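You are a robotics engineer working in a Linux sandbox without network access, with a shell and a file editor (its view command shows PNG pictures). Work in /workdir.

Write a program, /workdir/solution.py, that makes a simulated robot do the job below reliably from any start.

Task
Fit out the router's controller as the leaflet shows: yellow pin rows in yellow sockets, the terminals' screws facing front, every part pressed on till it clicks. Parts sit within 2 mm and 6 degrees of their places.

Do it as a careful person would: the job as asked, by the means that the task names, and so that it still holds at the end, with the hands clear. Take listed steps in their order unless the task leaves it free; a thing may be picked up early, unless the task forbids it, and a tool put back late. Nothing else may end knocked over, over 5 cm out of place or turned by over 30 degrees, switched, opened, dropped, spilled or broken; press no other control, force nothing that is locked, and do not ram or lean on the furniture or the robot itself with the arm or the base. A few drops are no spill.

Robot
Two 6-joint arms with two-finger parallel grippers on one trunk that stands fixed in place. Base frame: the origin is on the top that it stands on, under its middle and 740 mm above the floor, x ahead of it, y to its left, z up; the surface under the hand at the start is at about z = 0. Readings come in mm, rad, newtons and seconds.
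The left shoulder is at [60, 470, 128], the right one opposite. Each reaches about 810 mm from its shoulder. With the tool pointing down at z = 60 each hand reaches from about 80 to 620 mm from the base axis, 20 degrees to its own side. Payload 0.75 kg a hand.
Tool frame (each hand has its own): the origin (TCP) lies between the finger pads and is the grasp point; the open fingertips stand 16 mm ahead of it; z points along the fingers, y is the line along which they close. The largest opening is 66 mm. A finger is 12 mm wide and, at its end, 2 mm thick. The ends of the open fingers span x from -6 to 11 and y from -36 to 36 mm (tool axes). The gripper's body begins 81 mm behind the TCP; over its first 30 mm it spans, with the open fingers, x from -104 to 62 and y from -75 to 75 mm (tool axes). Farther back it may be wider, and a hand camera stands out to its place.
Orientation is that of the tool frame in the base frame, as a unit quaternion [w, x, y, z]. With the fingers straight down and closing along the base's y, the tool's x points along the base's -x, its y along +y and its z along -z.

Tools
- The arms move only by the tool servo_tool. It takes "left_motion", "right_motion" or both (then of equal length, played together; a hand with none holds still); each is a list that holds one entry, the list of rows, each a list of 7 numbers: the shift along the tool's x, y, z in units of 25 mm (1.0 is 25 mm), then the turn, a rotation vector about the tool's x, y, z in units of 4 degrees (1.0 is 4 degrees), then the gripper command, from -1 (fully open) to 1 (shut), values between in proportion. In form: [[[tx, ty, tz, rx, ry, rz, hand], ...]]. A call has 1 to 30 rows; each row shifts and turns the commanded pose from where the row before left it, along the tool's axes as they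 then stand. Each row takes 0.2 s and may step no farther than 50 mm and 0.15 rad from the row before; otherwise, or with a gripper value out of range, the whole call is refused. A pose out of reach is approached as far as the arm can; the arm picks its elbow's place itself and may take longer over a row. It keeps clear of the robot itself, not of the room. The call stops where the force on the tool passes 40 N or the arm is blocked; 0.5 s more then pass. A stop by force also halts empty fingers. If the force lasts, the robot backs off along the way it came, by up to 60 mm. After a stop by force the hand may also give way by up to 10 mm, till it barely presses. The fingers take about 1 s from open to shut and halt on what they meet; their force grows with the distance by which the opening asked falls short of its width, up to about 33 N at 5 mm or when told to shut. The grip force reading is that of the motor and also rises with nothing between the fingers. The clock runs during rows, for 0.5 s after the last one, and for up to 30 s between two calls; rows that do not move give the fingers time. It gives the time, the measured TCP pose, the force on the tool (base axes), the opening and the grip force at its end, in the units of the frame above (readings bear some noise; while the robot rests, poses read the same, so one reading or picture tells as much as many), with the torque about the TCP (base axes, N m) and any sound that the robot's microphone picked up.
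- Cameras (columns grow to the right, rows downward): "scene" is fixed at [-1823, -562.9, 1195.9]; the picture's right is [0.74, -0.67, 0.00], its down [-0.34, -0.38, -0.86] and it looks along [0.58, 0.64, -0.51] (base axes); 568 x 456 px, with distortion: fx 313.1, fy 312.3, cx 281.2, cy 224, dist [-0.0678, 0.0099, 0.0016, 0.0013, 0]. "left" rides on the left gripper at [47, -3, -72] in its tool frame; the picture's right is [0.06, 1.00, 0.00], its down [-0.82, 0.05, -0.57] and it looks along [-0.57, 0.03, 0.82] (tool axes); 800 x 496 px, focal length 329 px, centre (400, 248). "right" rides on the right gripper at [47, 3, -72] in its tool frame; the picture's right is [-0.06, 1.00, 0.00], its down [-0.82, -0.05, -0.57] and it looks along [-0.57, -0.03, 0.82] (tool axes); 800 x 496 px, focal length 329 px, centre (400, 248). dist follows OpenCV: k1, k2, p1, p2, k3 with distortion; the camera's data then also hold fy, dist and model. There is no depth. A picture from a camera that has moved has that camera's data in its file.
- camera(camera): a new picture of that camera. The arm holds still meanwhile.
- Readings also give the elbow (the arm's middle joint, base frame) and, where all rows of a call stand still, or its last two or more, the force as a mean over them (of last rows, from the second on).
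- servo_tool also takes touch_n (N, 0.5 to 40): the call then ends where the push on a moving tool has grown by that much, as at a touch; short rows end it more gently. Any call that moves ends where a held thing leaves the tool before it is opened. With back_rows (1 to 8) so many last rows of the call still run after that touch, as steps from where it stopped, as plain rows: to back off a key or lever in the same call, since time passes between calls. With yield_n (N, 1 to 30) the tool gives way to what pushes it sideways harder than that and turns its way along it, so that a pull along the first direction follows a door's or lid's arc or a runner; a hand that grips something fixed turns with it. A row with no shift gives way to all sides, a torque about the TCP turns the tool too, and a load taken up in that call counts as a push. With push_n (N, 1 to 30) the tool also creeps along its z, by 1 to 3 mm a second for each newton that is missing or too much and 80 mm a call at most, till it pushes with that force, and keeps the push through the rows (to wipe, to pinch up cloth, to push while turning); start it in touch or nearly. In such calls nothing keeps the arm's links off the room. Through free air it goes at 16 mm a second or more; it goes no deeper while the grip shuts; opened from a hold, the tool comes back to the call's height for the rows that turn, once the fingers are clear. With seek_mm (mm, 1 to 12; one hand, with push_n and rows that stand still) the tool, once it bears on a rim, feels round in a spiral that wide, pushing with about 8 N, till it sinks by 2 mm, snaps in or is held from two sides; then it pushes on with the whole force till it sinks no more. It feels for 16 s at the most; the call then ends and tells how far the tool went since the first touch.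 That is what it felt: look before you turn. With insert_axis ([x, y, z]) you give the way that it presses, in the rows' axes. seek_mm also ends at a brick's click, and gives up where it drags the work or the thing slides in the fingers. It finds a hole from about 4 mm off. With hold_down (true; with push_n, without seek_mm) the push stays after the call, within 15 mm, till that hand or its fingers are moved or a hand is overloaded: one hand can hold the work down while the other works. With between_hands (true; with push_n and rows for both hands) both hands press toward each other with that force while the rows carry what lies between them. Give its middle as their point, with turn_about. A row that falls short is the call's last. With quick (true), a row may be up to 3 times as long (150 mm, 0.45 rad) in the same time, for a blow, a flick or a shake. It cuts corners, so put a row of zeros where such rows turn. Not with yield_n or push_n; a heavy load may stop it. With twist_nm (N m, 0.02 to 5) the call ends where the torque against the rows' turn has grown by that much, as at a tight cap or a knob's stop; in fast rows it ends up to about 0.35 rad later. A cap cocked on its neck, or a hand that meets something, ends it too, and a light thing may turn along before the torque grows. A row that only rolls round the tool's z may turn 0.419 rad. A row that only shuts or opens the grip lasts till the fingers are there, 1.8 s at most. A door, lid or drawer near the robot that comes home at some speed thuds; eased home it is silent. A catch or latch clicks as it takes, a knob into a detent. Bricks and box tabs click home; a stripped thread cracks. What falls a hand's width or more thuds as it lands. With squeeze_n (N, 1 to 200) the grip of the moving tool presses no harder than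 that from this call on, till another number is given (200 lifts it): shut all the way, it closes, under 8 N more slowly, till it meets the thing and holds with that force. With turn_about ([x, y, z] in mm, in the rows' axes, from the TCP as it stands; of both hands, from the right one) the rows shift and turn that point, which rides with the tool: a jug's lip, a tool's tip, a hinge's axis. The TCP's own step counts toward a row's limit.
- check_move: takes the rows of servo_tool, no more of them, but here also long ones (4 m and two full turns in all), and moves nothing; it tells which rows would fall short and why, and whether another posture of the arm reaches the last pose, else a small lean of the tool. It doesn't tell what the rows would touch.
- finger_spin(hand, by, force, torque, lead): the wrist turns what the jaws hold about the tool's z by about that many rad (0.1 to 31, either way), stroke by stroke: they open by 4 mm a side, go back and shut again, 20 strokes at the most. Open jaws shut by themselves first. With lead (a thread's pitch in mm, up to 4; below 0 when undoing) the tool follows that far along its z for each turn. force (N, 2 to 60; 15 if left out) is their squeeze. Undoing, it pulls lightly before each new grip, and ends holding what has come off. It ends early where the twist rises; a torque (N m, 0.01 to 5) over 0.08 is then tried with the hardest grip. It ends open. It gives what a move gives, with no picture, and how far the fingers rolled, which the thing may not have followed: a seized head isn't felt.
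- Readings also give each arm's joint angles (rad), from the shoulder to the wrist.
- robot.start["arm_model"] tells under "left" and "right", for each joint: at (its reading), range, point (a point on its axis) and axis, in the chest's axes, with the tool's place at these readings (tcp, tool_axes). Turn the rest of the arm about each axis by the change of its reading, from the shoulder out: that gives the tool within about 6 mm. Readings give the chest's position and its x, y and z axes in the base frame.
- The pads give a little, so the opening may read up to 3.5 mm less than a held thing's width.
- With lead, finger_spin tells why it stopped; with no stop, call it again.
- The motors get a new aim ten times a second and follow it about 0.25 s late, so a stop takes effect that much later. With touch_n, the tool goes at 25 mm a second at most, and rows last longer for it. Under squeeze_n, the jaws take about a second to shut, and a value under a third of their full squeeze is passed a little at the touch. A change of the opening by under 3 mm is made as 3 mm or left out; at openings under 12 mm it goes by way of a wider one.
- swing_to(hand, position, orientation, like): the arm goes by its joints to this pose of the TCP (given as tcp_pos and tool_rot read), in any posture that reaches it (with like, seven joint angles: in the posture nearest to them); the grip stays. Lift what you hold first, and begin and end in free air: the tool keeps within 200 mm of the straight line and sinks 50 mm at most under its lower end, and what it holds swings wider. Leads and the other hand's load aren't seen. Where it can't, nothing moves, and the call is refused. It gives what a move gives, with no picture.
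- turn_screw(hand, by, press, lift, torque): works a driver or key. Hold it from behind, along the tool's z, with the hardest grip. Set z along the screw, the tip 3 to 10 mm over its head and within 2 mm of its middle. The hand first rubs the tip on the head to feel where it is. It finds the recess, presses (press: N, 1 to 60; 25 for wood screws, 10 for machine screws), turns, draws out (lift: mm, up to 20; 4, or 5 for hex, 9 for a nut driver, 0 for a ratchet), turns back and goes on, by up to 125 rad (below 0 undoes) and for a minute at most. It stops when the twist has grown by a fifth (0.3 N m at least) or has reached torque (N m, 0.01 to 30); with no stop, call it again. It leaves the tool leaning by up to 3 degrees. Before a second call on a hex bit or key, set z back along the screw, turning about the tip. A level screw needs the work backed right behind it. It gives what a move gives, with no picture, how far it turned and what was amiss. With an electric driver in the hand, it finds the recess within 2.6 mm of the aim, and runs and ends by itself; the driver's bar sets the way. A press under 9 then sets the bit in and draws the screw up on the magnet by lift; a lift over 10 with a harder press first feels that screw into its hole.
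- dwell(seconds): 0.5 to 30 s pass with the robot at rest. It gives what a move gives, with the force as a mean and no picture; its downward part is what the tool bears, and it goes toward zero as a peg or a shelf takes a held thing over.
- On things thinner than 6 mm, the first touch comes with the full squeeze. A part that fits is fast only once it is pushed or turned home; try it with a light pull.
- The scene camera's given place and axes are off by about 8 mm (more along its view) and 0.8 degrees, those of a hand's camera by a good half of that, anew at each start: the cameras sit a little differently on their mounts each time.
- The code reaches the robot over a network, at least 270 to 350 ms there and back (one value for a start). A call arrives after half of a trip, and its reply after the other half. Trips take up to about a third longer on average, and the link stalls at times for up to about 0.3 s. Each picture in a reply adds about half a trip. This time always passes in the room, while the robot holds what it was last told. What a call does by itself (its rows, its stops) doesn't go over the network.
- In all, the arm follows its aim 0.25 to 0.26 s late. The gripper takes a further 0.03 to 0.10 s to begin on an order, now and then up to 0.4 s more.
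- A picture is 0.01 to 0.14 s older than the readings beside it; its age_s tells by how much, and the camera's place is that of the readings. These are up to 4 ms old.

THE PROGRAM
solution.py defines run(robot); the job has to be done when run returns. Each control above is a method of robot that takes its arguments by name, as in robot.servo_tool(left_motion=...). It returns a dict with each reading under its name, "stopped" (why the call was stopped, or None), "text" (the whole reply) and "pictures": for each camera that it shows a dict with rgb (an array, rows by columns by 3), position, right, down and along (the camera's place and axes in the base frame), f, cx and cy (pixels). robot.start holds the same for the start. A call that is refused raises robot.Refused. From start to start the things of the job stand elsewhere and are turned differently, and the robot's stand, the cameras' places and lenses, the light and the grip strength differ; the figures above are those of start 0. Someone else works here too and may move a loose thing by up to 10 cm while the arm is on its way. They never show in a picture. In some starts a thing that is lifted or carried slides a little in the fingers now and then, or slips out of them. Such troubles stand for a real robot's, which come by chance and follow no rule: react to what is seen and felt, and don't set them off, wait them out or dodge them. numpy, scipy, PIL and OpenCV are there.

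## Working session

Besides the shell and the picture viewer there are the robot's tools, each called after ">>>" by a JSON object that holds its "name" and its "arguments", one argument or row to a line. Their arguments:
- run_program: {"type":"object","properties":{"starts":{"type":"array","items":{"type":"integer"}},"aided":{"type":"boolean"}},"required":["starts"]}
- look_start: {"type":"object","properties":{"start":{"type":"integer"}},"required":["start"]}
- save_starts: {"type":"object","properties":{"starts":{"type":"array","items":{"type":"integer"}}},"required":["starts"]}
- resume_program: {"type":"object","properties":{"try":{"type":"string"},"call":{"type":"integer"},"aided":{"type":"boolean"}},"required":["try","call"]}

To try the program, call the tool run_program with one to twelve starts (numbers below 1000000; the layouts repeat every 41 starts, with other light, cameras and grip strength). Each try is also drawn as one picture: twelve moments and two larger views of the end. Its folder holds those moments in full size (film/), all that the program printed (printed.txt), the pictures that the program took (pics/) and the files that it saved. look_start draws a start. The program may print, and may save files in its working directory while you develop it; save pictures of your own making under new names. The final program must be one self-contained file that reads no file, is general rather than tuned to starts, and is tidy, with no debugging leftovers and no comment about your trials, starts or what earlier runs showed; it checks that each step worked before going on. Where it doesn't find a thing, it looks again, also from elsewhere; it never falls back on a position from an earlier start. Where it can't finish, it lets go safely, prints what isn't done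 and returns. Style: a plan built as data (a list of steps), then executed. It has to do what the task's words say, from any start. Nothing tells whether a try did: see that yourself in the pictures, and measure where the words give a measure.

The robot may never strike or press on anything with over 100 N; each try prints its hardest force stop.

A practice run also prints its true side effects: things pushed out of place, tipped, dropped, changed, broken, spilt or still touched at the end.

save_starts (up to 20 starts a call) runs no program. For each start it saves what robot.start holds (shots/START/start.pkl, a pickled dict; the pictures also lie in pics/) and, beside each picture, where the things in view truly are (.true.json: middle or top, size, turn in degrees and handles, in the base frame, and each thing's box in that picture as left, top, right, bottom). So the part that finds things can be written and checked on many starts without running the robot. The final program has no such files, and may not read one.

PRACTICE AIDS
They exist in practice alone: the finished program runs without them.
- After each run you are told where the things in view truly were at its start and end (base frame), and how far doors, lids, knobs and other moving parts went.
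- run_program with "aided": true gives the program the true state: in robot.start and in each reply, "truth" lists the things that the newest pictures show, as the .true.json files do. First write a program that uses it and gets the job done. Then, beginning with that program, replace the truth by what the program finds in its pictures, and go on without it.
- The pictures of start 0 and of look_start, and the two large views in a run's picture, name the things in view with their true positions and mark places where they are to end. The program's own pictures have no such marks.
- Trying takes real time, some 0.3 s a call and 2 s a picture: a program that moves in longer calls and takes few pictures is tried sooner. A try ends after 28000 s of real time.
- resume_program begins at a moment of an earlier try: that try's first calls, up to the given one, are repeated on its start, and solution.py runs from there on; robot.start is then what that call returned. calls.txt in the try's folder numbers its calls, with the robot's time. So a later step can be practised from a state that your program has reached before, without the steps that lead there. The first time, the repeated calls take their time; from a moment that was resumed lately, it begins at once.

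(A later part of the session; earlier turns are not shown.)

>>> {"name": "run_program", "arguments": {
  "starts": [3,0,2,4,5,6]
}}

```text
start 3: the program ran to its end; ended at 313 s after 172 calls; force stops 0; side effects: board processor is still touched; picture: runs/013_start3/film.png
truly, at the start (base frame, mm): stepper driver middle [435.0, 281.0, 11.0], turned 23.0 degrees; processor module middle [345.0, 264.0, 18.0], turned 5.0 degrees; relay middle [417.0, 310.0, 8.0], turned -107.0 degrees; fuse middle [318.0, 354.0, 2.0], turned 91.0 degrees; motor terminal middle [254.0, 245.0, 21.0], turned -123.0 degrees; motor terminal middle [310.0, 208.0, 21.0], turned -85.0 degrees; motor terminal middle [268.0, 198.0, 21.0], turned -89.0 degrees; cover middle [184.0, -283.0, 8.0], turned -137.0 degrees; fan middle [364.0, -118.0, 14.0], turned 148.0 degrees; speed knob middle [319.0, -379.0, 9.0], turned -51.0 degrees; controller leaflet middle [528.0, 5.0, 133.0], turned -89.0 degrees
truly, at the end (base frame, mm): stepper driver middle [187.0, 39.0, 11.0], turned 160.0 degrees; processor module middle [263.0, 6.0, 37.0], turned -90.0 degrees; cover middle [184.0, -283.0, 8.0], turned -137.0 degrees; fan middle [364.0, -118.0, 14.0], turned 148.0 degrees; speed knob middle [319.0, -379.0, 9.0], turned -51.0 degrees; controller leaflet middle [528.0, 5.0, 133.0], turned -89.0 degrees; stop pin middle [280.0, -558.0, 26.0], turned -90.0 degrees; rest button middle [225.0, -558.0, 21.0], turned -90.0 degrees; heel post middle [335.0, -580.0, 31.0], turned -90.0 degrees; stop pin middle [280.0, -610.0, 26.0], turned -90.0 degrees; rest button middle [225.0, -610.0, 21.0], turned -90.0 degrees; heel post middle [335.0, -640.0, 31.0], turned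 -90.0 degrees; stop pin middle [280.0, -662.0, 26.0], turned -90.0 degrees; rest button middle [225.0, -662.0, 21.0], turned -90.0 degrees
 0.6] hover [-0.8, 0.6, 13.0, -0.4, -0.6, -0.1] down [-0.0, 1.7, 5.6, 0.2, -0.2, -0.1] dq [2.0, 14.0, 1.0, 1.0, -3.0, 1.0] [-3.2, 8.7, 6.2] None
try 17 147 off [ 0.1 -0.5] hover [0.4, -1.1, 15.2, -0.7, -0.6, -0.1] down [-0.1, 0.5, 5.3, 0.2, -0.2, -0.2] dq [-0.0, 18.0, 2.0, 1.0, -3.0, 0.0] [-2.7, 5.6, 7.0] None
try 18 153 off [-0.  1.] hover [-0.4, -0.0, 14.4, -0.7, -0.5, -0.1] down [-0.0, 2.0, 5.9, 0.1, -0.2, -0.1] dq [0.0, 14.0, 5.0, 3.0, -5.0, -1.0] [0.2, 0.6, 8.9] None
try 19 159 off [ 1.1 -0.4] hover [1.3, -0.6, 14.6, -0.5, -0.6, -0.3] down [1.6, 0.2, 6.4, -0.0, -0.3, -0.2] dq [2.0, 15.0, 2.0, -2.0, -5.0, 3.0] [1.9, -4.2, 12.2] None
try 20 165 off [ 0.2 -0.5] hover [1.0, -1.8, 14.9, -0.9, -0.6, -0.3] down [-0.0, 0.5, 5.4, 0.1, -0.1, -0.3] dq [0.0, 18.0, 1.0, -1.0, 1.0, 0.0] [-1.3, 2.9, 7.0] None
try 21 171 off [ 0.2 -0.4] hover [0.5, -1.4, 15.2, -0.7, -0.5, -0.3] down [-0.0, 0.5, 5.2, 0.1, -0.1, -0.3] dq [-0.0, 18.0, 3.0, 2.0, -5.0, -1.0] [-4.6, 10.3, 6.1] None
TROUBLE done []

start 0: the program ran to its end; ended at 360 s after 190 calls; force stops 0; side effects: board driver is still touched; picture: runs/013_start0/film.png
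truly, at the start (base frame, mm): stepper driver middle [301.0, 189.0, 17.0], turned 155.0 degrees; stepper driver middle [348.0, 289.0, 11.0], turned 14.0 degrees; cover middle [237.0, -287.0, 8.0], turned 105.0 degrees; fan middle [80.0, -313.0, 14.0], turned 92.0 degrees; controller leaflet middle [488.0, -112.0, 133.0], turned -101.0 degrees
truly, at the end (base frame, mm): stepper driver middle [251.0, -4.0, 31.0], turned -90.0 degrees; motor terminal middle [275.0, 127.0, 21.0], turned -53.0 degrees; cover middle [237.0, -287.0, 8.0], turned 105.0 degrees; fan middle [80.0, -313.0, 14.0], turned 92.0 degrees; controller leaflet middle [488.0, -112.0, 133.0], turned -101.0 degrees
 159 off [-0.9  0.6] hover [-0.0, -0.3, 12.5, 0.7, -0.3, 0.1] down [-0.9, 0.4, 7.8, 0.4, -0.0, -0.1] dq [1.0, 13.0, -7.0, 2.0, 2.0, 4.0] [-3.8, -7.8, 8.7] None
try 17 165 off [ 0.1 -0.5] hover [0.4, -0.3, 12.4, 0.7, -0.3, 0.2] down [-0.7, 0.3, 8.0, 0.6, -0.1, 0.2] dq [1.0, 8.0, 0.0, 4.0, -5.0, 1.0] [-1.0, 0.7, 8.0] None
try 18 171 off [-0.  1.] hover [0.2, 0.7, 12.8, 0.8, -0.3, -0.0] down [-0.1, 0.4, 7.5, 0.3, -0.0, 0.0] dq [1.0, 13.0, -4.0, -1.0, 2.0, -0.0] [-1.6, -3.1, 10.6] None
try 19 177 off [ 1.1 -0.4] hover [0.9, -0.9, 10.5, 0.4, -0.3, 0.1] down [-0.1, 0.4, 7.8, 0.6, 0.0, 0.1] dq [0.0, 5.0, -1.0, 5.0, -5.0, -1.0] [-5.1, -8.5, 6.9] None
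try 20 183 off [ 0.2 -0.5] hover [0.7, -0.7, 12.9, 0.8, -0.4, 0.0] down [0.2, -2.0, 9.0, 0.3, -0.2, 0.0] dq [0.0, 7.0, 1.0, -0.0, 1.0, 0.0] [-3.6, -6.7, 11.8] None
try 21 189 off [ 0.2 -0.4] hover [0.2, -0.2, 11.4, 0.6, -0.3, -0.0] down [-1.0, 0.4, 8.0, 0.7, 0.0, 0.0] dq [-0.0, 6.0, 3.0, 6.0, -7.0, -2.0] [-4.4, -7.6, 7.7] None
TROUBLE done []

start 2: the program ran to its end; ended at 150 s after 54 calls; force stops 0; side effects: board relay is still touched; picture: runs/013_start2/film.png
truly, at the start (base frame, mm): stepper driver middle [303.0, 145.0, 17.0], turned 0.0 degrees; stepper driver middle [375.0, 198.0, 7.0], turned 176.0 degrees; stepper driver middle [395.0, 157.0, 11.0], turned -150.0 degrees; processor module middle [140.0, 141.0, 8.0], turned -131.0 degrees; motor terminal middle [303.0, 105.0, 21.0], turned -83.0 degrees; motor terminal middle [257.0, 193.0, 21.0], turned -65.0 degrees; motor terminal middle [231.0, 137.0, 21.0], turned -60.0 degrees; cover middle [223.0, -286.0, 8.0], turned 7.0 degrees; fan middle [396.0, -263.0, 14.0], turned 132.0 degrees; controller leaflet middle [560.0, -71.0, 133.0], turned -88.0 degrees
truly, at the end (base frame, mm): stepper driver middle [303.0, 145.0, 17.0], turned 0.0 degrees; stepper driver middle [375.0, 198.0, 7.0], turned 176.0 degrees; stepper driver middle [395.0, 157.0, 11.0], turned -150.0 degrees; processor module middle [140.0, 141.0, 8.0], turned -131.0 degrees; relay middle [210.0, 93.0, 157.0], turned 77.0 degrees; motor terminal middle [303.0, 105.0, 21.0], turned -83.0 degrees; motor terminal middle [257.0, 193.0, 21.0], turned -65.0 degrees; motor terminal middle [231.0, 137.0, 21.0], turned -60.0 degrees; cover middle [223.0, -286.0, 8.0], turned 7.0 degrees; fan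 middle [396.0, -263.0, 14.0], turned 132.0 degrees; speed knob middle [439.0, -369.0, 9.0], turned 159.0 degrees; controller leaflet middle [560.0, -71.0, 133.0], turned -88.0 degrees
0 fan[389,-264,15]0.98 pow[113,-42,6]0.87 cov[216,-285,7]0.98
28 examine relay trust 0.95 share 1.00 moved [-0.1, -0.5, -0.9, -107.5, -144.3, 3.8]
plan 3.8130788070288584
31 close_in relay trust 0.83 share 1.00 moved [0.3, -0.2, -0.3, -0.1, -0.2, 0.1]
33 close_in relay trust 0.79 share 1.00 moved [0.3, -0.3, -0.3, 0.1, -0.1, 0.1]
34 miss miss [0.62, 0.85, -1.74]
35 miss miss [1.27, -1.26, -1.45]
36 miss miss [0.13, 0.17, -2.94]
38 gripped opening 18.8 width 19.7
40 inspect relay trust 0.88 share 0.84 moved [0.1, -0.0, 1.4, 0.2, 1.8, 0.3]
pass 0.2169482459672184
44 inspect relay trust 0.81 share 0.83 moved [-0.2, -0.3, -0.3, 0.3, 0.2, -0.3]
46 close_in relay trust 0.85 share 1.00 moved [2.1, 4.5, 0.5, -4.8, 1.6, 0.6]
48 close_in relay trust 0.87 share 1.00 moved [-0.0, 0.2, 0.2, 0.8, 0.0, -0.2]
50 close_in relay trust 0.81 share 1.00 moved [-0.0, -0.1, -0.1, 0.3, 0.1, 0.1]
51 miss miss [-0.31, -0.17, -0.81]
52 gripped opening 14.8 width 15.6
TROUBLE the left arm has no clear way []

start 4: the program ran to its end; ended at 93 s after 30 calls; force stops 0; side effects: none; picture: runs/013_start4/film.png
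truly, at the start (base frame, mm): stepper driver middle [423.0, -96.0, 11.0], turned 53.0 degrees; processor module middle [198.0, 355.0, 8.0], turned 166.0 degrees; fuse middle [395.0, -185.0, 2.0], turned 91.0 degrees; motor terminal middle [255.0, 159.0, 21.0], turned -69.0 degrees; motor terminal middle [240.0, 233.0, 21.0], turned -60.0 degrees; motor terminal middle [298.0, 156.0, 21.0], turned -66.0 degrees; power terminal middle [238.0, -47.0, 16.0], turned 127.0 degrees; cover middle [81.0, -170.0, 8.0], turned 147.0 degrees; fan middle [258.0, -272.0, 14.0], turned 131.0 degrees; speed knob middle [423.0, -320.0, 9.0], turned -128.0 degrees; controller leaflet middle [559.0, -33.0, 133.0], turned -96.0 degrees
truly, at the end (base frame, mm): stepper driver middle [145.0, 76.0, 11.0], turned -81.0 degrees; stepper driver middle [423.0, -96.0, 11.0], turned 53.0 degrees; fuse middle [360.0, -94.0, 2.0], turned 90.0 degrees; motor terminal middle [255.0, 159.0, 21.0], turned -69.0 degrees; motor terminal middle [240.0, 233.0, 21.0], turned -60.0 degrees; motor terminal middle [298.0, 156.0, 21.0], turned -66.0 degrees; power terminal middle [238.0, -47.0, 16.0], turned 127.0 degrees; cover middle [81.0, -170.0, 8.0], turned 147.0 degrees; fan middle [258.0, -272.0, 14.0], turned 131.0 degrees; speed knob middle [423.0, -320.0, 9.0], turned -128.0 degrees; controller leaflet middle [559.0, -33.0, 133.0], turned -96.0 degrees; stop pin middle [280.0, -608.0, 26.0], turned -90.0 degrees; rest button middle [225.0, -608.0, 21.0], turned -90.0 degrees
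26 surveyed board [ 2.6678e+02 -5.0380e+01  1.0000e-02] mot[295,156,22]0.67 mot[252,159,22]0.67 mod[194,355,10]0.67 rel[141,263,9]0.92 pow[237,-48,16]0.80 dri[166,297,11]0.86 mot[236,231,23]0.69 kno[427,-319,9]0.80 fus[397,-184,3]0.94 dri[424,-93,11]0.77 dri[143,74,11]0.75 fan[260,-273,13]0.91 cov[81,-172,7]0.97
28 examine fuse trust 0.00 share 1.00 moved [-21.4, -2.8, 9.3, -20.6, 91.0, -92.7]
30 examine fuse trust 0.00 share 1.00 moved [-0.1, -13.8, 7.0, -38.7, -116.5, 61.8]
TROUBLE the fuse is not where it was []

start 5: the program ran to its end; ended at 326 s after 175 calls; force stops 0; side effects: board plug is still touched; picture: runs/013_start5/film.png
truly, at the start (base frame, mm): stepper driver middle [364.0, 150.0, 17.0], turned 163.0 degrees; processor module middle [430.0, -107.0, 8.0], turned -72.0 degrees; fuse middle [309.0, -278.0, 2.0], turned 39.0 degrees; motor terminal middle [301.0, 92.0, 21.0], turned -106.0 degrees; motor terminal middle [277.0, 159.0, 21.0], turned -110.0 degrees; motor terminal middle [270.0, 109.0, 21.0], turned -90.0 degrees; power terminal middle [264.0, 10.0, 8.0], turned -145.0 degrees; cover middle [276.0, -411.0, 8.0], turned -132.0 degrees; fan middle [402.0, -247.0, 14.0], turned 14.0 degrees; controller leaflet middle [600.0, -98.0, 133.0], turned -92.0 degrees
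truly, at the end (base frame, mm): processor module middle [430.0, -107.0, 8.0], turned -72.0 degrees; relay middle [226.0, -4.0, 8.0], turned 171.0 degrees; fuse middle [309.0, -278.0, 2.0], turned 39.0 degrees; motor terminal middle [267.0, -35.0, 40.0], turned -90.0 degrees; power terminal middle [264.0, 10.0, 8.0], turned -145.0 degrees; cover middle [276.0, -411.0, 8.0], turned -132.0 degrees; fan middle [402.0, -247.0, 14.0], turned 14.0 degrees; speed knob middle [460.0, -396.0, 9.0], turned -51.0 degrees; controller leaflet middle [600.0, -98.0, 133.0], turned -92.0 degrees; rest button middle [275.0, -658.0, 21.0], turned -90.0 degrees; stop pin middle [330.0, -658.0, 26.0], turned -90.0 degrees; heel post middle [385.0, -680.0, 31.0], turned -90.0 degrees; rest button middle [275.0, -710.0, 21.0], turned -90.0 degrees; stop pin middle [330.0, -710.0, 26.0], turned -90.0 degrees; heel post middle [385.0, -740.0, 31.0], turned -90.0 degrees
hover [-0.4, -2.0, 20.0, -0.8, -0.5, -0.0] down [-0.9, -0.0, 7.5, 0.4, -0.0, -0.0] dq [0.0, 24.0, -4.0, 0.0, 1.0, -0.0] [-7.1, 15.5, 0.7] None
try 17 150 off [ 0.1 -0.5] hover [0.6, -2.6, 16.7, -0.6, -0.4, 0.0] down [-0.1, -1.1, 7.9, 0.3, 0.0, -0.0] dq [-1.0, 18.0, -3.0, -0.0, 2.0, -0.0] [0.0, 0.1, 5.7] None
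try 18 156 off [-0.  1.] hover [0.5, -1.4, 17.6, -0.6, -0.5, -0.1] down [-0.8, -0.3, 8.1, 0.4, -0.2, -0.1] dq [-2.0, 22.0, -8.0, 0.0, 5.0, -1.0] [-0.5, 2.3, 1.9] None
try 19 162 off [ 1.1 -0.4] hover [1.2, -3.0, 18.5, -0.5, -0.4, -0.0] down [0.8, -2.2, 11.6, 0.1, -0.2, -0.0] dq [-0.0, 11.0, 4.0, 0.0, -4.0, -0.0] [0.0, -0.9, 3.6] None
try 20 168 off [ 0.2 -0.5] hover [0.4, -1.0, 13.7, 0.1, -0.4, 0.3] down [-0.4, -1.2, 9.7, 0.4, -0.3, 0.2] dq [-2.0, 10.0, -6.0, 0.0, 3.0, -0.0] [-6.6, 16.9, -1.4] None
try 21 174 off [ 0.2 -0.4] hover [0.2, -3.0, 17.9, -0.3, -0.5, 0.2] down [-0.3, -1.9, 10.7, 0.2, -0.3, 0.2] dq [0.0, 11.0, 3.0, 0.0, -4.0, 1.0] [1.8, -3.4, 3.4] None
TROUBLE done []

start 6: the program ran to its end; ended at 307 s after 171 calls; force stops 0; side effects: board cover is still touched; picture: runs/013_start6/film.png
truly, at the start (base frame, mm): stepper driver middle [452.0, 339.0, 11.0], turned 36.0 degrees; stepper driver middle [375.0, 236.0, 17.0], turned 8.0 degrees; stepper driver middle [421.0, 387.0, 11.0], turned 160.0 degrees; processor module middle [425.0, 248.0, 12.0], turned -36.0 degrees; relay middle [282.0, 216.0, 18.0], turned 50.0 degrees; motor terminal middle [322.0, 274.0, 21.0], turned -79.0 degrees; motor terminal middle [302.0, 339.0, 21.0], turned -101.0 degrees; motor terminal middle [358.0, 283.0, 21.0], turned -66.0 degrees; power terminal middle [269.0, 160.0, 9.0], turned 114.0 degrees; cover middle [145.0, -144.0, 8.0], turned 62.0 degrees; fan middle [427.0, 140.0, 14.0], turned -77.0 degrees; speed knob middle [441.0, -159.0, 9.0], turned 45.0 degrees; heel post middle [385.0, -530.0, 31.0], turned -90.0 degrees; stop pin middle [330.0, -560.0, 26.0], turned -90.0 degrees; heel post middle [385.0, -590.0, 31.0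], turned -90.0 degrees; stop pin middle [330.0, -612.0, 26.0], turned -90.0 degrees
truly, at the end (base frame, mm): stepper driver middle [375.0, 236.0, 17.0], turned 8.0 degrees; processor module middle [425.0, 248.0, 12.0], turned -36.0 degrees; relay middle [282.0, 216.0, 18.0], turned 50.0 degrees; fuse middle [176.0, 168.0, 2.0], turned 58.0 degrees; power terminal middle [269.0, 160.0, 9.0], turned 114.0 degrees; cover middle [334.0, 50.0, 59.0], turned -90.0 degrees; fan middle [427.0, 140.0, 14.0], turned -77.0 degrees; speed knob middle [441.0, -159.0, 9.0], turned 45.0 degrees; controller leaflet middle [584.0, 30.0, 133.0], turned -94.0 degrees
 off [-0.9  0.6] hover [-1.4, 1.8, 9.9, -0.0, -0.4, 0.2] down [-1.2, 1.3, 6.6, 0.2, -0.3, 0.1] dq [-1.0, -0.0, 10.0, 3.0, -11.0, -4.0] [1.5, 2.8, 3.1] None
try 17 146 off [ 0.1 -0.5] hover [0.1, -0.2, 8.2, -0.1, -0.4, -0.0] down [-0.4, 0.3, 6.3, -0.1, -0.2, -0.0] dq [0.0, 4.0, -1.0, 3.0, -1.0, 1.0] [-1.4, -3.0, 1.7] None
try 18 152 off [-0.  1.] hover [0.6, 2.5, 10.8, 0.2, 0.4, 0.3] down [0.0, 1.5, 5.5, -0.1, -0.1, -0.1] dq [-1.0, 14.0, -4.0, -1.0, 2.0, -1.0] [-3.7, -6.3, 5.7] None
try 19 158 off [ 1.1 -0.4] hover [0.9, -0.1, 7.7, 0.2, -0.2, -0.1] down [1.3, -0.1, 6.7, 0.1, -0.3, -0.0] dq [0.0, 1.0, 2.0, -2.0, -2.0, 0.0] [-1.9, -3.3, 2.1] None
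try 20 164 off [ 0.2 -0.5] hover [-0.2, 0.9, 8.4, 0.3, -0.3, 0.1] down [-0.9, 0.6, 5.8, 0.2, -0.2, 0.1] dq [-1.0, -0.0, 9.0, 2.0, -7.0, -2.0] [1.5, 3.0, 2.6] None
try 21 170 off [ 0.2 -0.4] hover [0.3, 0.0, 8.2, 0.2, -0.3, 0.2] down [0.4, -0.4, 4.6, -0.2, -0.1, 0.1] dq [0.0, 7.0, -3.0, -2.0, 4.0, 2.0] [-8.7, -14.8, -2.7] None
TROUBLE done []
```

```bash
cd /workdir; ls; ls dev dev/src runs; wc -l dev/src/*.py; cat dev/mk.sh
```

```text
dev
pics
runs
shots
solution.py
start0
dev:
arm0.py
base0.py
bmodel.py
board1.pkl
board2.pkl
cal1.pkl
cal7.pkl
dv.py
e1.py
e2.py
e3.py
e4.py
e5.py
geo.py
kin.py
lv.py
mk.sh
ov.py
pm2.py
pmodel.py
pp.pkl
rec.py
src
t1.py
t10.py
t11.py
t12.py
t13.py
t14.py
t15.py
t16.py
t17.py
t18.py
t19.py
t2.py
t20.py
t21.py
t22.py
t23.py
t24.py
t25.py
t26.py
t27.py
t28.py
t29.py
t3.py
t30.py
t31.py
t4.py
t5.py
t6.py
t7.py
t8.py
t9.py
v.py

dev/src:
a_geo.py
b_shapes.py
c_vision.py
d_models.py
e_find.py
f_search.py
g_calibration.py
h_scene.py
i_arm.py
j_planner.py
k_cell.py

runs:
002_start1
003_start1
004_start1
005_start1
006_start1
007_start0
007_start2
007_start3
007_start4
007_start5
007_start6
008_start1
009_start1
010_start1
010_start2
010_start3
010_start4
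011_start1
011_start2
011_start3
012_start0
012_start3
013_start0
013_start2
013_start3
013_start4
013_start5
013_start6
  131 dev/src/a_geo.py
  225 dev/src/b_shapes.py
  159 dev/src/c_vision.py
  143 dev/src/d_models.py
   68 dev/src/e_find.py
   91 dev/src/f_search.py
   77 dev/src/g_calibration.py
  198 dev/src/h_scene.py
  118 dev/src/i_arm.py
  249 dev/src/j_planner.py
  184 dev/src/k_cell.py
 1643 total
#!/bin/bash
# mk.sh experiment.py : sources + recorder + experiment
cd /workdir/dev; cat src/[a-w]_*.py rec.py "$@" > ../solution.py; python3 -m py_compile ../solution.py && wc -l ../solution.py; rm -rf ../__pycache__
```

```bash
cd /workdir/dev/src; cat a_geo.py b_shapes.py d_models.py
```

```text
import functools
import itertools

import cv2
import numpy as np
from scipy.spatial.transform import Rotation

# ---------------------------------------------------------------- geometry (mm, rad)

EYE = np.eye(3)
UP = np.array([0., 0., 1.])
DOWN = np.diag([-1., 1., -1.])


def rot(v):
    return cv2.Rodrigues(np.asarray(v, float))[0]


def rotvec(R):
    return Rotation.from_matrix(R[:3, :3]).as_rotvec()


def rx(deg):
    return rot([np.radians(deg), 0, 0])


def ry(deg):
    return rot([0, np.radians(deg), 0])


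def rz(deg):
    return rot([0, 0, np.radians(deg)])


def pose(R=EYE, p=(0, 0, 0)):
    T = np.eye(4)
    T[:3, :3] = R[:3, :3]
    T[:3, 3] = p
    return T


def shift(x=0., y=0., z=0.):
    return pose(EYE, (x, y, z))


def inv(T):
    return pose(T[:3, :3].T, -T[:3, :3].T @ T[:3, 3])


def step(x):
    return pose(rot(x[3:6]), x[:3])


def unstep(T):
    return np.r_[T[:3, 3], rotvec(T)]


def apply(T, P):
    return np.asarray(P) @ T[:3, :3].T + T[:3, 3]


def norm(v):
    return np.linalg.norm(v, axis=-1)


def unit(v):
    return v / np.maximum(norm(v), 1e-9)[..., None]


def gap(A, B):
    """Distance (mm) and angle (degrees) between two poses."""
    return norm(A[:3, 3] - B[:3, 3]), np.degrees(norm(rotvec(A[:3, :3].T @ B[:3, :3])))


def blend(A, B, t):
    return A @ step(t * unstep(inv(A) @ B))


def square_up(R):
    u, _, vt = np.linalg.svd(R)
    return u @ vt


# ---------------------------------------------------------------- arm kinematics

SHOULDER = {'left': np.array([60., 470., 128.]), 'right': np.array([60., -470., 128.])}
UPPER, FORE, HAND = np.array([60., 0., 300.]), 300., 199.8
LOW = np.array([-3.05, -1.81, 0.04, -3.05, 0.1, -3.05])
HIGH = np.array([3.05, 1.22, 3.1, 3.05, 2.19, 3.05])


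def about_z(a):
    c, s = np.cos(a), np.sin(a)
    return np.array([[c, -s, 0], [s, c, 0], [0, 0, 1]])


def about_y(a):
    c, s = np.cos(a), np.sin(a)
    return np.array([[c, 0, s], [0, 1, 0], [-s, 0, c]])


def chain(side, q):
    """Tool pose, and a point on and the direction of each joint's axis."""
    R1 = about_z(q[0])
    R2 = R1 @ about_y(q[1])
    R3 = R2 @ about_y(q[2])
    R4 = R3 @ about_z(q[3])
    R6 = R4 @ about_y(q[4]) @ about_z(q[5])
    s = SHOULDER[side]
    e = s + R2 @ UPPER
    w = e + R3[:, 2] * FORE
    return (pose(R6, w + R6[:, 2] * HAND), np.array([s, s, e, w, w, w]),
            np.array([UP, R1[:, 1], R1[:, 1], R3[:, 2], R4[:, 1], R6[:, 2]]))


def forward(side, q):
    return chain(side, q)[0]


def inverse(side, T):
    """Joint angles (elbow up, wrist bent forward) for a tool pose, or None beyond reach."""
    d = T[:3, 3] - HAND * T[:3, 2] - SHOULDER[side]
    a, D = norm(UPPER), norm(d)
    if not 60 < D < a + FORE - 1:
        return None
    waist, lean = np.arctan2(d[1], d[0]), np.arctan2(np.hypot(d[0], d[1]), d[2])
    upper = lean - np.arccos((a * a + D * D - FORE ** 2) / (2 * a * D)) - np.arctan2(UPPER[0], UPPER[2])
    fore = lean + np.arccos((FORE ** 2 + D * D - a * a) / (2 * FORE * D))
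    W = (about_z(waist) @ about_y(fore)).T @ T[:3, :3]
    return np.array([waist, upper, fore - upper, np.arctan2(W[1, 2], W[0, 2]),
                     np.arccos(np.clip(W[2, 2], -1, 1)), np.arctan2(W[2, 1], -W[2, 0])])


# ---------------------------------------------------------------- colours

# material: hue range (degrees; None for greys), saturation range, brightness range (the table is 128)
COLOURS = {
    'table': (None, (0, .04), (64, 200)),
    'mat': ((346, 356), (.2, .35), (70, 255)),
    'board': ((203, 216), (.45, 1), (25, 170)),
    'teal': ((150, 195), (.15, .6), (35, 170)),
    'blue': ((220, 230), (.42, .8), (50, 255)),
    'green': ((105, 140), (.3, .75), (25, 220)),
    'yellow': ((40, 55), (.52, 1), (55, 255)),
    'gold': ((25, 48), (.4, 1), (50, 255)),
    'orange': ((14, 26), (.6, 1), (50, 255)),
    'red': ((359, 368), (.36, .9), (40, 255)),
    'purple': ((268, 290), (.26, .7), (30, 200)),
    'cream': ((22, 45), (.085, .17), (75, 255)),
    'black': (None, (0, .3), (0, 60)),
    'metal': (None, (0, .22), (55, 255)),
    'pins': ((25, 48), (.35, 1), (45, 255)),
    'screw': (None, (0, .3), (25, 255)),
    'hole': (None, (0, 1), (0, 125)),
}
MATERIAL = {name: i for i, name in enumerate(COLOURS)}


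def colour_table():
    """How well each colour (64 levels a channel) suits each material, from 0 to 1."""
    levels = np.arange(64, dtype=np.float32) * 4 + 2
    rgb = np.stack(np.meshgrid(levels, levels, levels, indexing='ij'), -1).reshape(1, -1, 3)
    hue, sat, val = cv2.cvtColor(rgb, cv2.COLOR_RGB2HSV)[0].T
    table = []
    for hues, sats, vals in COLOURS.values():
        miss = (np.maximum(np.maximum(sats[0] - sat, sat - sats[1]), 0) / (.015 + .1 * sat + 2.5 / val)) ** 2
        miss += (np.maximum(np.maximum(vals[0] - val, val - vals[1]), 0) / (6 + .08 * val)) ** 2
        if hues:
            off = np.abs((hue - np.mean(hues) + 180) % 360 - 180) - (hues[1] - hues[0]) / 2
            miss += (np.maximum(off, 0) / (1.5 + 120 / (sat * val + 12))) ** 2
        table.append(np.exp(-miss / 2))
    return np.array(table, np.float32)


SUITS = colour_table()
GROUND = SUITS[[MATERIAL[m] for m in ('table', 'mat', 'board')]].max(0)
PLAIN = [MATERIAL[m] for m in COLOURS if m not in ('metal', 'pins', 'screw', 'hole')]
LIKELIEST = np.where(SUITS[PLAIN].max(0) > .6, np.array(PLAIN)[SUITS[PLAIN].argmax(0)], -1)
MERIT = SUITS - .9 * GROUND - .1
MERIT[MATERIAL['pins']] = .3 + .6 * SUITS[MATERIAL['pins']] - .55 * GROUND


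def colour_index(image):
    c = np.clip(image, 0, 255).astype(np.int32) >> 2
    return c[..., 0] << 12 | c[..., 1] << 6 | c[..., 2]


# ---------------------------------------------------------------- solids

CORNERS = np.array([[x, y, z] for z in (-1, 1) for x in (-1, 1) for y in (-1, 1)], float)
NOTHING = np.zeros((0, 8, 3))
FACES = np.array([[0, 1, 4], [2, 3, 6], [0, 2, 4], [1, 3, 5], [0, 1, 2], [4, 5, 6]])


def box(material, x, y, length, width, bottom, top):
    return MATERIAL[material], 0, x, y, (bottom + top) / 2, length / 2, width / 2, (top - bottom) / 2


def disc(material, x, y, radius, bottom, top):
    return MATERIAL[material], 1, x, y, (bottom + top) / 2, radius, radius, (top - bottom) / 2


def block(x, y, z):
    """The corners of a box, from its extents along the axes."""
    low, high = np.array([x, y, z], float).T
    return (low + high) / 2 + (high - low) / 2 * CORNERS


def beam(a, b, half):
    along = unit(b - a)
    across = unit(np.cross(along, UP + [1e-3, 2e-3, 0]))
    return (a + b) / 2 + CORNERS * [half, half, norm(b - a) / 2] @ np.array([across, np.cross(along, across), along])


class Solids:
    """Convex six-faced bodies, each given by its eight corners: things that hide or stand in the way."""

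    def __init__(self, corners):
        self.corners = np.reshape(corners, (-1, 8, 3))
        a, b, c = np.moveaxis(self.corners[:, FACES], 2, 0)
        normal = unit(np.cross(b - a, c - a))
        self.normal = normal * np.sign(((a - self.corners.mean(1)[:, None]) * normal).sum(2))[..., None]
        self.level = (self.normal * a).sum(2)
        self.low, self.high = self.corners.min(1), self.corners.max(1)

    def clearance(self, other, within=25.):
        """A lower bound of the distance to the other bodies, below zero where they may overlap."""
        near = ((self.low[:, None] < other.high + within) & (self.high[:, None] > other.low - within)).all(2)
        if not near.any():
            return within
        i, j = np.nonzero(near)
        gaps = np.maximum(*[((a.normal[m] @ b.corners[n].transpose(0, 2, 1)).min(2) - a.level[m]).max(1)
                            for a, m, b, n in ((self, i, other, j), (other, j, self, i))])
        close = gaps < within
        if not close.any():
            return within
        pair = self.corners[i[close]], other.corners[j[close]]
        a, b = (corners[:, [1, 2, 4, 5, 6, 7]] - corners[:, [0, 0, 0, 1, 2, 3]] for corners in pair)
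        axes = unit(np.cross(a[:, :, None], b[:, None]).reshape(-1, 36, 3) + 1e-6)
        a, b = (axes @ corners.transpose(0, 2, 1) for corners in pair)
        apart = np.maximum(a.min(2) - b.max(2), b.min(2) - a.max(2)).max(1)
        return min(float(np.maximum(gaps[close], apart).min()), within)

    def hide(self, eye, points, margin=.4):
        """Which points lie behind a body, seen from the eye."""
        if not len(points) or not len(self.corners):
            return np.zeros(len(points), bool)
        room = (self.level + margin - self.normal @ eye).T[..., None].astype(np.float32)
        rate = self.normal.transpose(1, 0, 2).astype(np.float32) @ (points - eye).T.astype(np.float32)
        t = room / np.where(np.abs(rate) < 1e-6, 1e-6, rate)
        enter, leave = np.where(rate < -1e-6, t, 0).max(0), np.where(rate < -1e-6, np.inf, t).min(0)
        return ((enter < leave) & (enter < 1 - 1.5 / norm(points - eye))).any(0)


class Shape:
    """A thing made of coloured boxes and upright cylinders, with sample points along its edges."""

    def __init__(self, pieces, spacing):
        rows = np.array(pieces, float)
        self.material = np.append(rows[:, 0].astype(int), -1)
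        self.round, self.centre, self.half = rows[:, 1] > 0, rows[:, 2:5], rows[:, 5:8]
        self.corners = self.centre[:, None] + self.half[:, None] * CORNERS
        self.points = self.corners.reshape(-1, 3)
        self.middle = (self.points.min(0) + self.points.max(0)) / 2
        self.radius = norm(self.points - self.middle).max()
        self.spacing = spacing
        samples = []
        for i, half in enumerate(self.half):
            if self.round[i]:
                for a in np.linspace(0, 2 * np.pi, int(np.clip(6.3 * half[0] / spacing, 8, 40)), endpoint=False):
                    out = np.array([np.cos(a), np.sin(a), 0])
                    samples += [(i, *(out + z * UP), *np.cross(UP, out), *out, *(z * UP)) for z in (-1, 1)]
                continue
            for k in range(3):
                for a in (EYE[k - 1], -EYE[k - 1]):
                    for b in (EYE[k - 2], -EYE[k - 2]):
                        samples += [(i, *(a + b + t * EYE[k]), *EYE[k], *a, *b) for t in self.spread(half[k])]
        samples = np.array(samples)
        self.owner = samples[:, 0].astype(int)
        self.samples = self.centre[self.owner] + self.half[self.owner] * samples[:, 1:4]
        self.tangent, self.sides = samples[:, 4:7], samples[:, 7:].reshape(-1, 2, 3)

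    def spread(self, half):
        n = int(np.clip((2 * half - .6) / self.spacing, 0, 30))
        return ((np.arange(n) + .5) * 2 / max(n, 1) - 1) * (1 - .3 / half)

    def cast(self, eye, rays):
        """For each ray: the depth at which it meets the shape, the piece (-1 for none) and the face's axis."""
        d = np.where(np.abs(rays) < 1e-9, 1e-9, rays).astype(np.float32).T
        c, h = (self.centre - eye).astype(np.float32), self.half.astype(np.float32)
        mid, spread = c.T[..., None] / d[:, None], h.T[..., None] / np.abs(d[:, None])
        r = self.round
        if r.any():
            flat = d[0] ** 2 + d[1] ** 2
            square = (h[r, :1] ** 2 - (c[r, 1:2] * d[0] - c[r, :1] * d[1]) ** 2 / flat) / flat
            mid[:2, r], spread[:2, r] = c[r, :2] @ d[:2] / flat, np.sign(square) * np.sqrt(np.abs(square))
        near = mid - spread
        enter = near.max(0)
        enter[(enter > (mid + spread).min(0)) | (enter < 0)] = np.inf
        piece, each = enter.argmin(0), np.arange(len(rays))
        depth = enter[piece, each]
        return depth, np.where(np.isfinite(depth), piece, -1), near[:, piece, each].argmax(0)

    def outline(self, eye):
        """Points on the edges that face the eye, their directions and the pieces they belong to."""
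        facing = (np.einsum('nkj,nj->nk', self.sides, eye - self.samples) > 0).any(1)
        points, tangents, owners = [self.samples[facing]], [self.tangent[facing]], [self.owner[facing]]
        for i in np.flatnonzero(self.round):
            to, half = eye - self.centre[i], self.half[i]
            rise = self.spread(half[2])[:, None] * half[2] * UP
            for sign in (-1, 1):
                a = np.arctan2(to[1], to[0]) + sign * np.arccos(min(half[0] / max(norm(to[:2]), 1e-6), 1))
                points.append(self.centre[i] + half * [np.cos(a), np.sin(a), 0] + rise)
                tangents.append(np.tile(UP, (len(rise), 1)))
                owners.append(np.full(len(rise), i))
        return np.concatenate(points), np.concatenate(tangents), np.concatenate(owners)


# ---------------------------------------------------------------- the robot's own bodies

def finger_corners(opening, back=-45., front=16.):
    """The two wedge-shaped fingers between two places along the tool's z."""
    tip, root = np.array([-.75, 8.7, -1.06, .41]), np.array([-23.6, 20.85, 5.33, 27.45])
    ends = [(z, tip + (root - tip) * (16 - z) / 61) for z in (back, front)]
    return np.array([[[x, sign * (opening / 2 + y), z] for z, (x0, x1, y0, y1) in ends
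                      for x in (x0, x1) for y in (y0, y1)] for sign in (-1, 1)])


def finger_outline(opening):
    knuckles = [[-1, side * (opening / 2 + 15.5), -52] + CORNERS * [24, 11.5, 14] for side in (-1, 1)]
    return np.concatenate([finger_corners(opening), knuckles])


HAND_BODY = np.array([block((-36, 36), (-78, 78), (-115, -58)), block((30, 69), (-19, 19), (-95, -53)),
                      block((-112, -30), (-32, 32), (-150, -73)), block((-44, 44), (-44, 44), (-240, -110))])


@functools.lru_cache(None)
def hand_corners(opening):
    """The hand for keeping clear of things: the two fingers as they are, then the rest with a margin."""
    return np.concatenate([finger_corners(opening), finger_outline(opening + 4)[2:], HAND_BODY])


def stand_corners():
    """The mast and the two arms' feet."""
    parts = [block((-53, 53), (-53, 53), (0, 75)), block((-30, 30), (-30, 30), (0, 900))]
    for x, y, _ in SHOULDER.values():
        parts += [block((x - 102, x + 102), (y - 48, y + 48), (0, 24)), block((x - 48, x + 48), (y - 102, y + 102), (0, 24)),
                  block((x - 55, x + 55), (y - 55, y + 55), (0, 170))]
        parts += [apply(pose(rz(a), (x, y, 0)), block((-104, 104), (-42, 42), (0, 24))) for a in (45, -45)]
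    return np.array(parts)


STAND = stand_corners()
SURROUNDINGS = np.array([block((-400, 900), (-1200, 1200), (-50, 0)), block((660, 900), (-1200, 1200), (0, 900)),
                         block((170, 660), (-900, -490), (0, 55)), block((170, 660), (520, 900), (0, 55))])


# ---------------------------------------------------------------- the kit (board frame: x away from the robot, y left)

def board_pieces():
    pieces = [box('board', 0, 0, 123.9, 189.9, 4.4, 10), box('teal', 0, 0, 133.5, 199.4, 0, 4.4),
              box('teal', 0, 0, 59.3, 228, 0, 2.5), box('black', -5, -41, 6.3, 21.1, 10, 18.1),
              box('metal', -5, -74, 11.8, 11.8, 10, 21.5), disc('metal', -5, -74, 4.45, 21.5, 44.9),
              disc('metal', -5, -74, 3, 44.9, 57.6)]
    for y in (46, 0, -46):
        pieces += [box('yellow', 34, y + 6.35, 23, 4.1, 10, 18.1), box('black', 34, y - 6.35, 23, 4.1, 10, 18.1),
                   disc('metal', 34, y, 2.85, 10, 15.9)]
    for side, colour in ((-1, 'yellow'), (1, 'black')):
        pieces += [box(colour, -5 + side * 7.62, 8, 4.1, 40.8, 10, 18.1),
                   box('black', -5, 66 + side * 7.62, 15.3, 4.1, 10, 18.1)]
        for x in (-21, 53):
            pieces += [disc('gold', x, side * 91, 3.9, 10, 41.2), disc('gold', x, side * 91, 2.1, 41.2, 47.1)]
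    for y, long, colour in ((68, 24.35, 'green'), (24, 24.35, 'green'), (-20, 24.35, 'green'), (-66, 18.35, 'orange')):
        pieces.append(box(colour, -55.2, y, 1.8, long, 10, 18.6))
        for side in (-1, 1):
            pieces += [box(colour, -50, y + side * (long / 2 - .9), 12.2, 1.8, 10, 18.6),
                       box(colour, -44.8, y + side * (long / 4 + 1.03), 1.8, long / 2 - 2.06, 10, 18.6)]
    return pieces


def pin_rows(along, spacing, length, top, colours):
    """Two headers with their pins, running along x or y."""
    pieces = []
    for side, colour in zip((1, -1), colours):
        for material, long, wide, z in ((colour, length, 2.55, (6.1, top)), ('pins', length - 1.7, .8, (0, 6.1))):
            pieces.append(box(material, 0, side * spacing, long, wide, *z) if along == 'x'
                          else box(material, side * spacing, 0, wide, long, *z))
    return pieces


def driver_pieces():
    return (pin_rows('x', 6.35, 20.1, 8.6, ('yellow', 'black'))
            + [box('purple', 0, 0, 20.25, 15.3, 8.6, 10.17), box('yellow', 0, 7.1, 20.1, 1.1, 10.17, 10.5),
               box('metal', 0, 0, 14.2, 11.1, 10.17, 13.2), box('black', 0, 0, 13, 10.9, 13.2, 21.85)]
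            + [box('metal', i * 3.23, 0, 1.28, 11.1, 13.2, 21.96) for i in range(-2, 3)])


def module_pieces():
    return (pin_rows('y', 7.62, 38.1, 8.8, ('black', 'yellow'))
            + [box('red', 0, 0, 17.9, 44.2, 8.8, 10.27), box('yellow', -8.1, 0, 1.8, 38.1, 10.27, 10.95),
               box('metal', 0, -4.4, 13.1, 23.2, 10.27, 15.9), box('metal', 0, 18.1, 7.35, 8, 10.27, 14.4)])


def relay_pieces():
    return pin_rows('x', 7.62, 12.6, 9.3, ('black', 'black')) + [box('blue', 0, 0, 15.5, 19.6, 9.3, 23.95)]


def fuse_pieces():
    return ([box('yellow', 0, 0, 3.3, 19, 6.6, 16.85), box('yellow', 0, 0, 4.7, 18.9, 16.85, 19)]
            + [box('metal', 0, side * 4.6, .5, 5.3, 0, 6.6) for side in (-1, 1)])


def terminal_pieces(colour, length, screws):
    pieces = [box(colour, 0, 0, 11.85, length, 8.25, 21.85), box(colour, 0, 0, 7.6, length - 2.85, 0, 8.25),
              box(colour, 2.7, 0, 5.4, 2.3, 0, 8.25)]
    for y in screws:
        pieces += [box('black', 0, y, 4.2, 3.2, 21.8, 21.9), box('screw', -5.95, y, .3, 2.7, 13.8, 16.5)]
    return pieces


def cover_pieces():
    pieces = [box('cream', 0, 0, 87.9, 195.9, 0, 3), disc('hole', 0, 0, 16.9, 2.9, 3.05),
              disc('hole', -21, -74, 5.1, 2.9, 3.05)]
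    for side in (-1, 1):
        pieces += [box('cream', side * 21.9, 0, 2.8, 46.6, 3, 14.9), box('cream', 0, side * 21.9, 46.6, 2.8, 3, 14.9)]
        pieces += [disc('hole', x, side * 91, 2.25, 2.9, 3.05) for x in (-37, 37)]
    return pieces


class Kind:
    """One sort of part: its shape, the boxes it may be gripped on and the boxes it fills.

    It is spotted by a patch of its colours of at least the given area (mm2); vivid is how well its colours
    stand out at best. twins are the turns about its upright axis after which it fits its place as well.
    """

    def __init__(self, name, pieces, colours, area, vivid, pads, hull, twins=(0,), stands=False):
        self.name, self.colours, self.area, self.vivid, self.stands = name, colours, area, vivid, stands
        self.shape = Shape(pieces, max(1.2, np.max([piece[5:] for piece in pieces]) / 33))
        self.pads = [(axis, block(*extents)) for axes, extents in pads for axis in axes]
        self.hull = np.array([block(*extents) for extents in hull])
        self.twins = [pose(rz(a)) for a in twins]


def slab(length, width, bottom, top, y=0.):
    return (-length / 2, length / 2), (y - width / 2, y + width / 2), (bottom, top)


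def terminal(name, colour, length, screws):
    body = slab(12, length, 8.2, 22)
    return Kind(name, terminal_pieces(colour, length, screws), (colour,), 70, .7, [((0, 1), body)],
                [body, slab(10.8, length - 2.85, 0, 8.2)])


HEATSINK, DRIVER_PCB = slab(14.2, 11.1, 10.2, 22), slab(20.3, 15.3, 6.1, 10.2)
CAN, MODULE_PCB = slab(13.1, 23.2, 10.3, 16, -4.4), slab(18, 44.3, 6.1, 10.3)
RELAY_BODY, FUSE_BODY, COLLAR = slab(15.6, 19.7, 9.2, 24), slab(4.7, 19, 6.6, 19), slab(46.6, 46.6, 3, 15)
FAN_BODY, KNOB_BODY = slab(40, 40, 0, 28), slab(20, 20, 0, 18)
KINDS = {kind.name: kind for kind in [
    Kind('module', module_pieces(), ('red',), 60, .4, [((0,), CAN), ((0,), MODULE_PCB), ((1,), slab(18, 44.3, 8.8, 10.3))],
         [CAN, MODULE_PCB, slab(7.4, 8, 10.3, 14.4, 18.1), slab(16, 36.4, 0, 6.1)]),
    Kind('knob', [disc('red', 0, 0, 10, 0, 17.8)], ('red',), 100, .7, [((0,), KNOB_BODY)], [KNOB_BODY], range(0, 360, 30), True),
    Kind('relay', relay_pieces(), ('blue',), 90, .6, [((0, 1), RELAY_BODY)], [RELAY_BODY, slab(12.6, 17.8, 0, 9.2)], (0, 180)),
    terminal('motor terminal', 'green', 22.7, (-7.58, -2.53, 2.53, 7.58)),
    terminal('power terminal', 'orange', 16.9, (-3.53, 3.53)),
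    Kind('fuse', fuse_pieces(), ('yellow',), 90, .6, [((0, 1), FUSE_BODY)], [FUSE_BODY, slab(1, 14.5, 0, 6.6)], (0, 180)),
    Kind('driver', driver_pieces(), ('purple', 'yellow', 'gold'), 25, .3, [((0, 1), HEATSINK), ((0, 1), DRIVER_PCB)],
         [HEATSINK, DRIVER_PCB, slab(18.6, 13.5, 0, 6.1)]),
    Kind('fan', [box('black', 0, 0, 39.7, 39.7, 0, 27.7), disc('cream', 0, 0, 7.7, 27.6, 27.8)], ('black',), 500, .4,
         [((0, 1), FAN_BODY)], [FAN_BODY], (0, 90, 180, 270), True),
    Kind('cover', cover_pieces(), ('cream',), 3000, .45, [((0, 1), COLLAR)], [COLLAR, slab(88, 196, 0, 3)], stands=True),
]}

BOARD = Shape(board_pieces(), 2.)
MAT = Shape([box('mat', 0, 0, 170, 190, 0, 10), box('black', 0, -63, 7, 22, 10, 17)], 4.)
SHEET = Shape([box('cream', 0, 0, 1, 420, 0, 297)], 8.)
SHEET_LEAN = pose(ry(27))


class Seat:
    """Where a part's origin is on the board when it is pressed home, and how far above that it first touches."""

    def __init__(self, kind, x, y, z, entry):
        self.kind, self.T, self.entry = KINDS[kind], shift(x, y, z), entry


PLAN = [
    ('stepper drivers', [Seat('driver', 34, y, 12, 6.5) for y in (46, 0, -46)]),
    ('processor module', [Seat('module', -5, 8, 12, 6.5)]),
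    ('relay', [Seat('relay', -5, 66, 12, 6.5)]),
    ('fuse', [Seat('fuse', -5, -41, 11.5, 7)]),
    ('motor terminals', [Seat('motor terminal', -50, y, 10.3, 8.5) for y in (68, 24, -20)]),
    ('power terminal', [Seat('power terminal', -50, -66, 10.3, 8.5)]),
    ('cover', [Seat('cover', 16, 0, 41.2, 6)]),
    ('fan', [Seat('fan', 16, 0, 44.2, 12)]),
    ('speed knob', [Seat('knob', -5, -74, 46, 12)]),
]
COUNT = {seats[0].kind: len(seats) for _, seats in PLAN}
```

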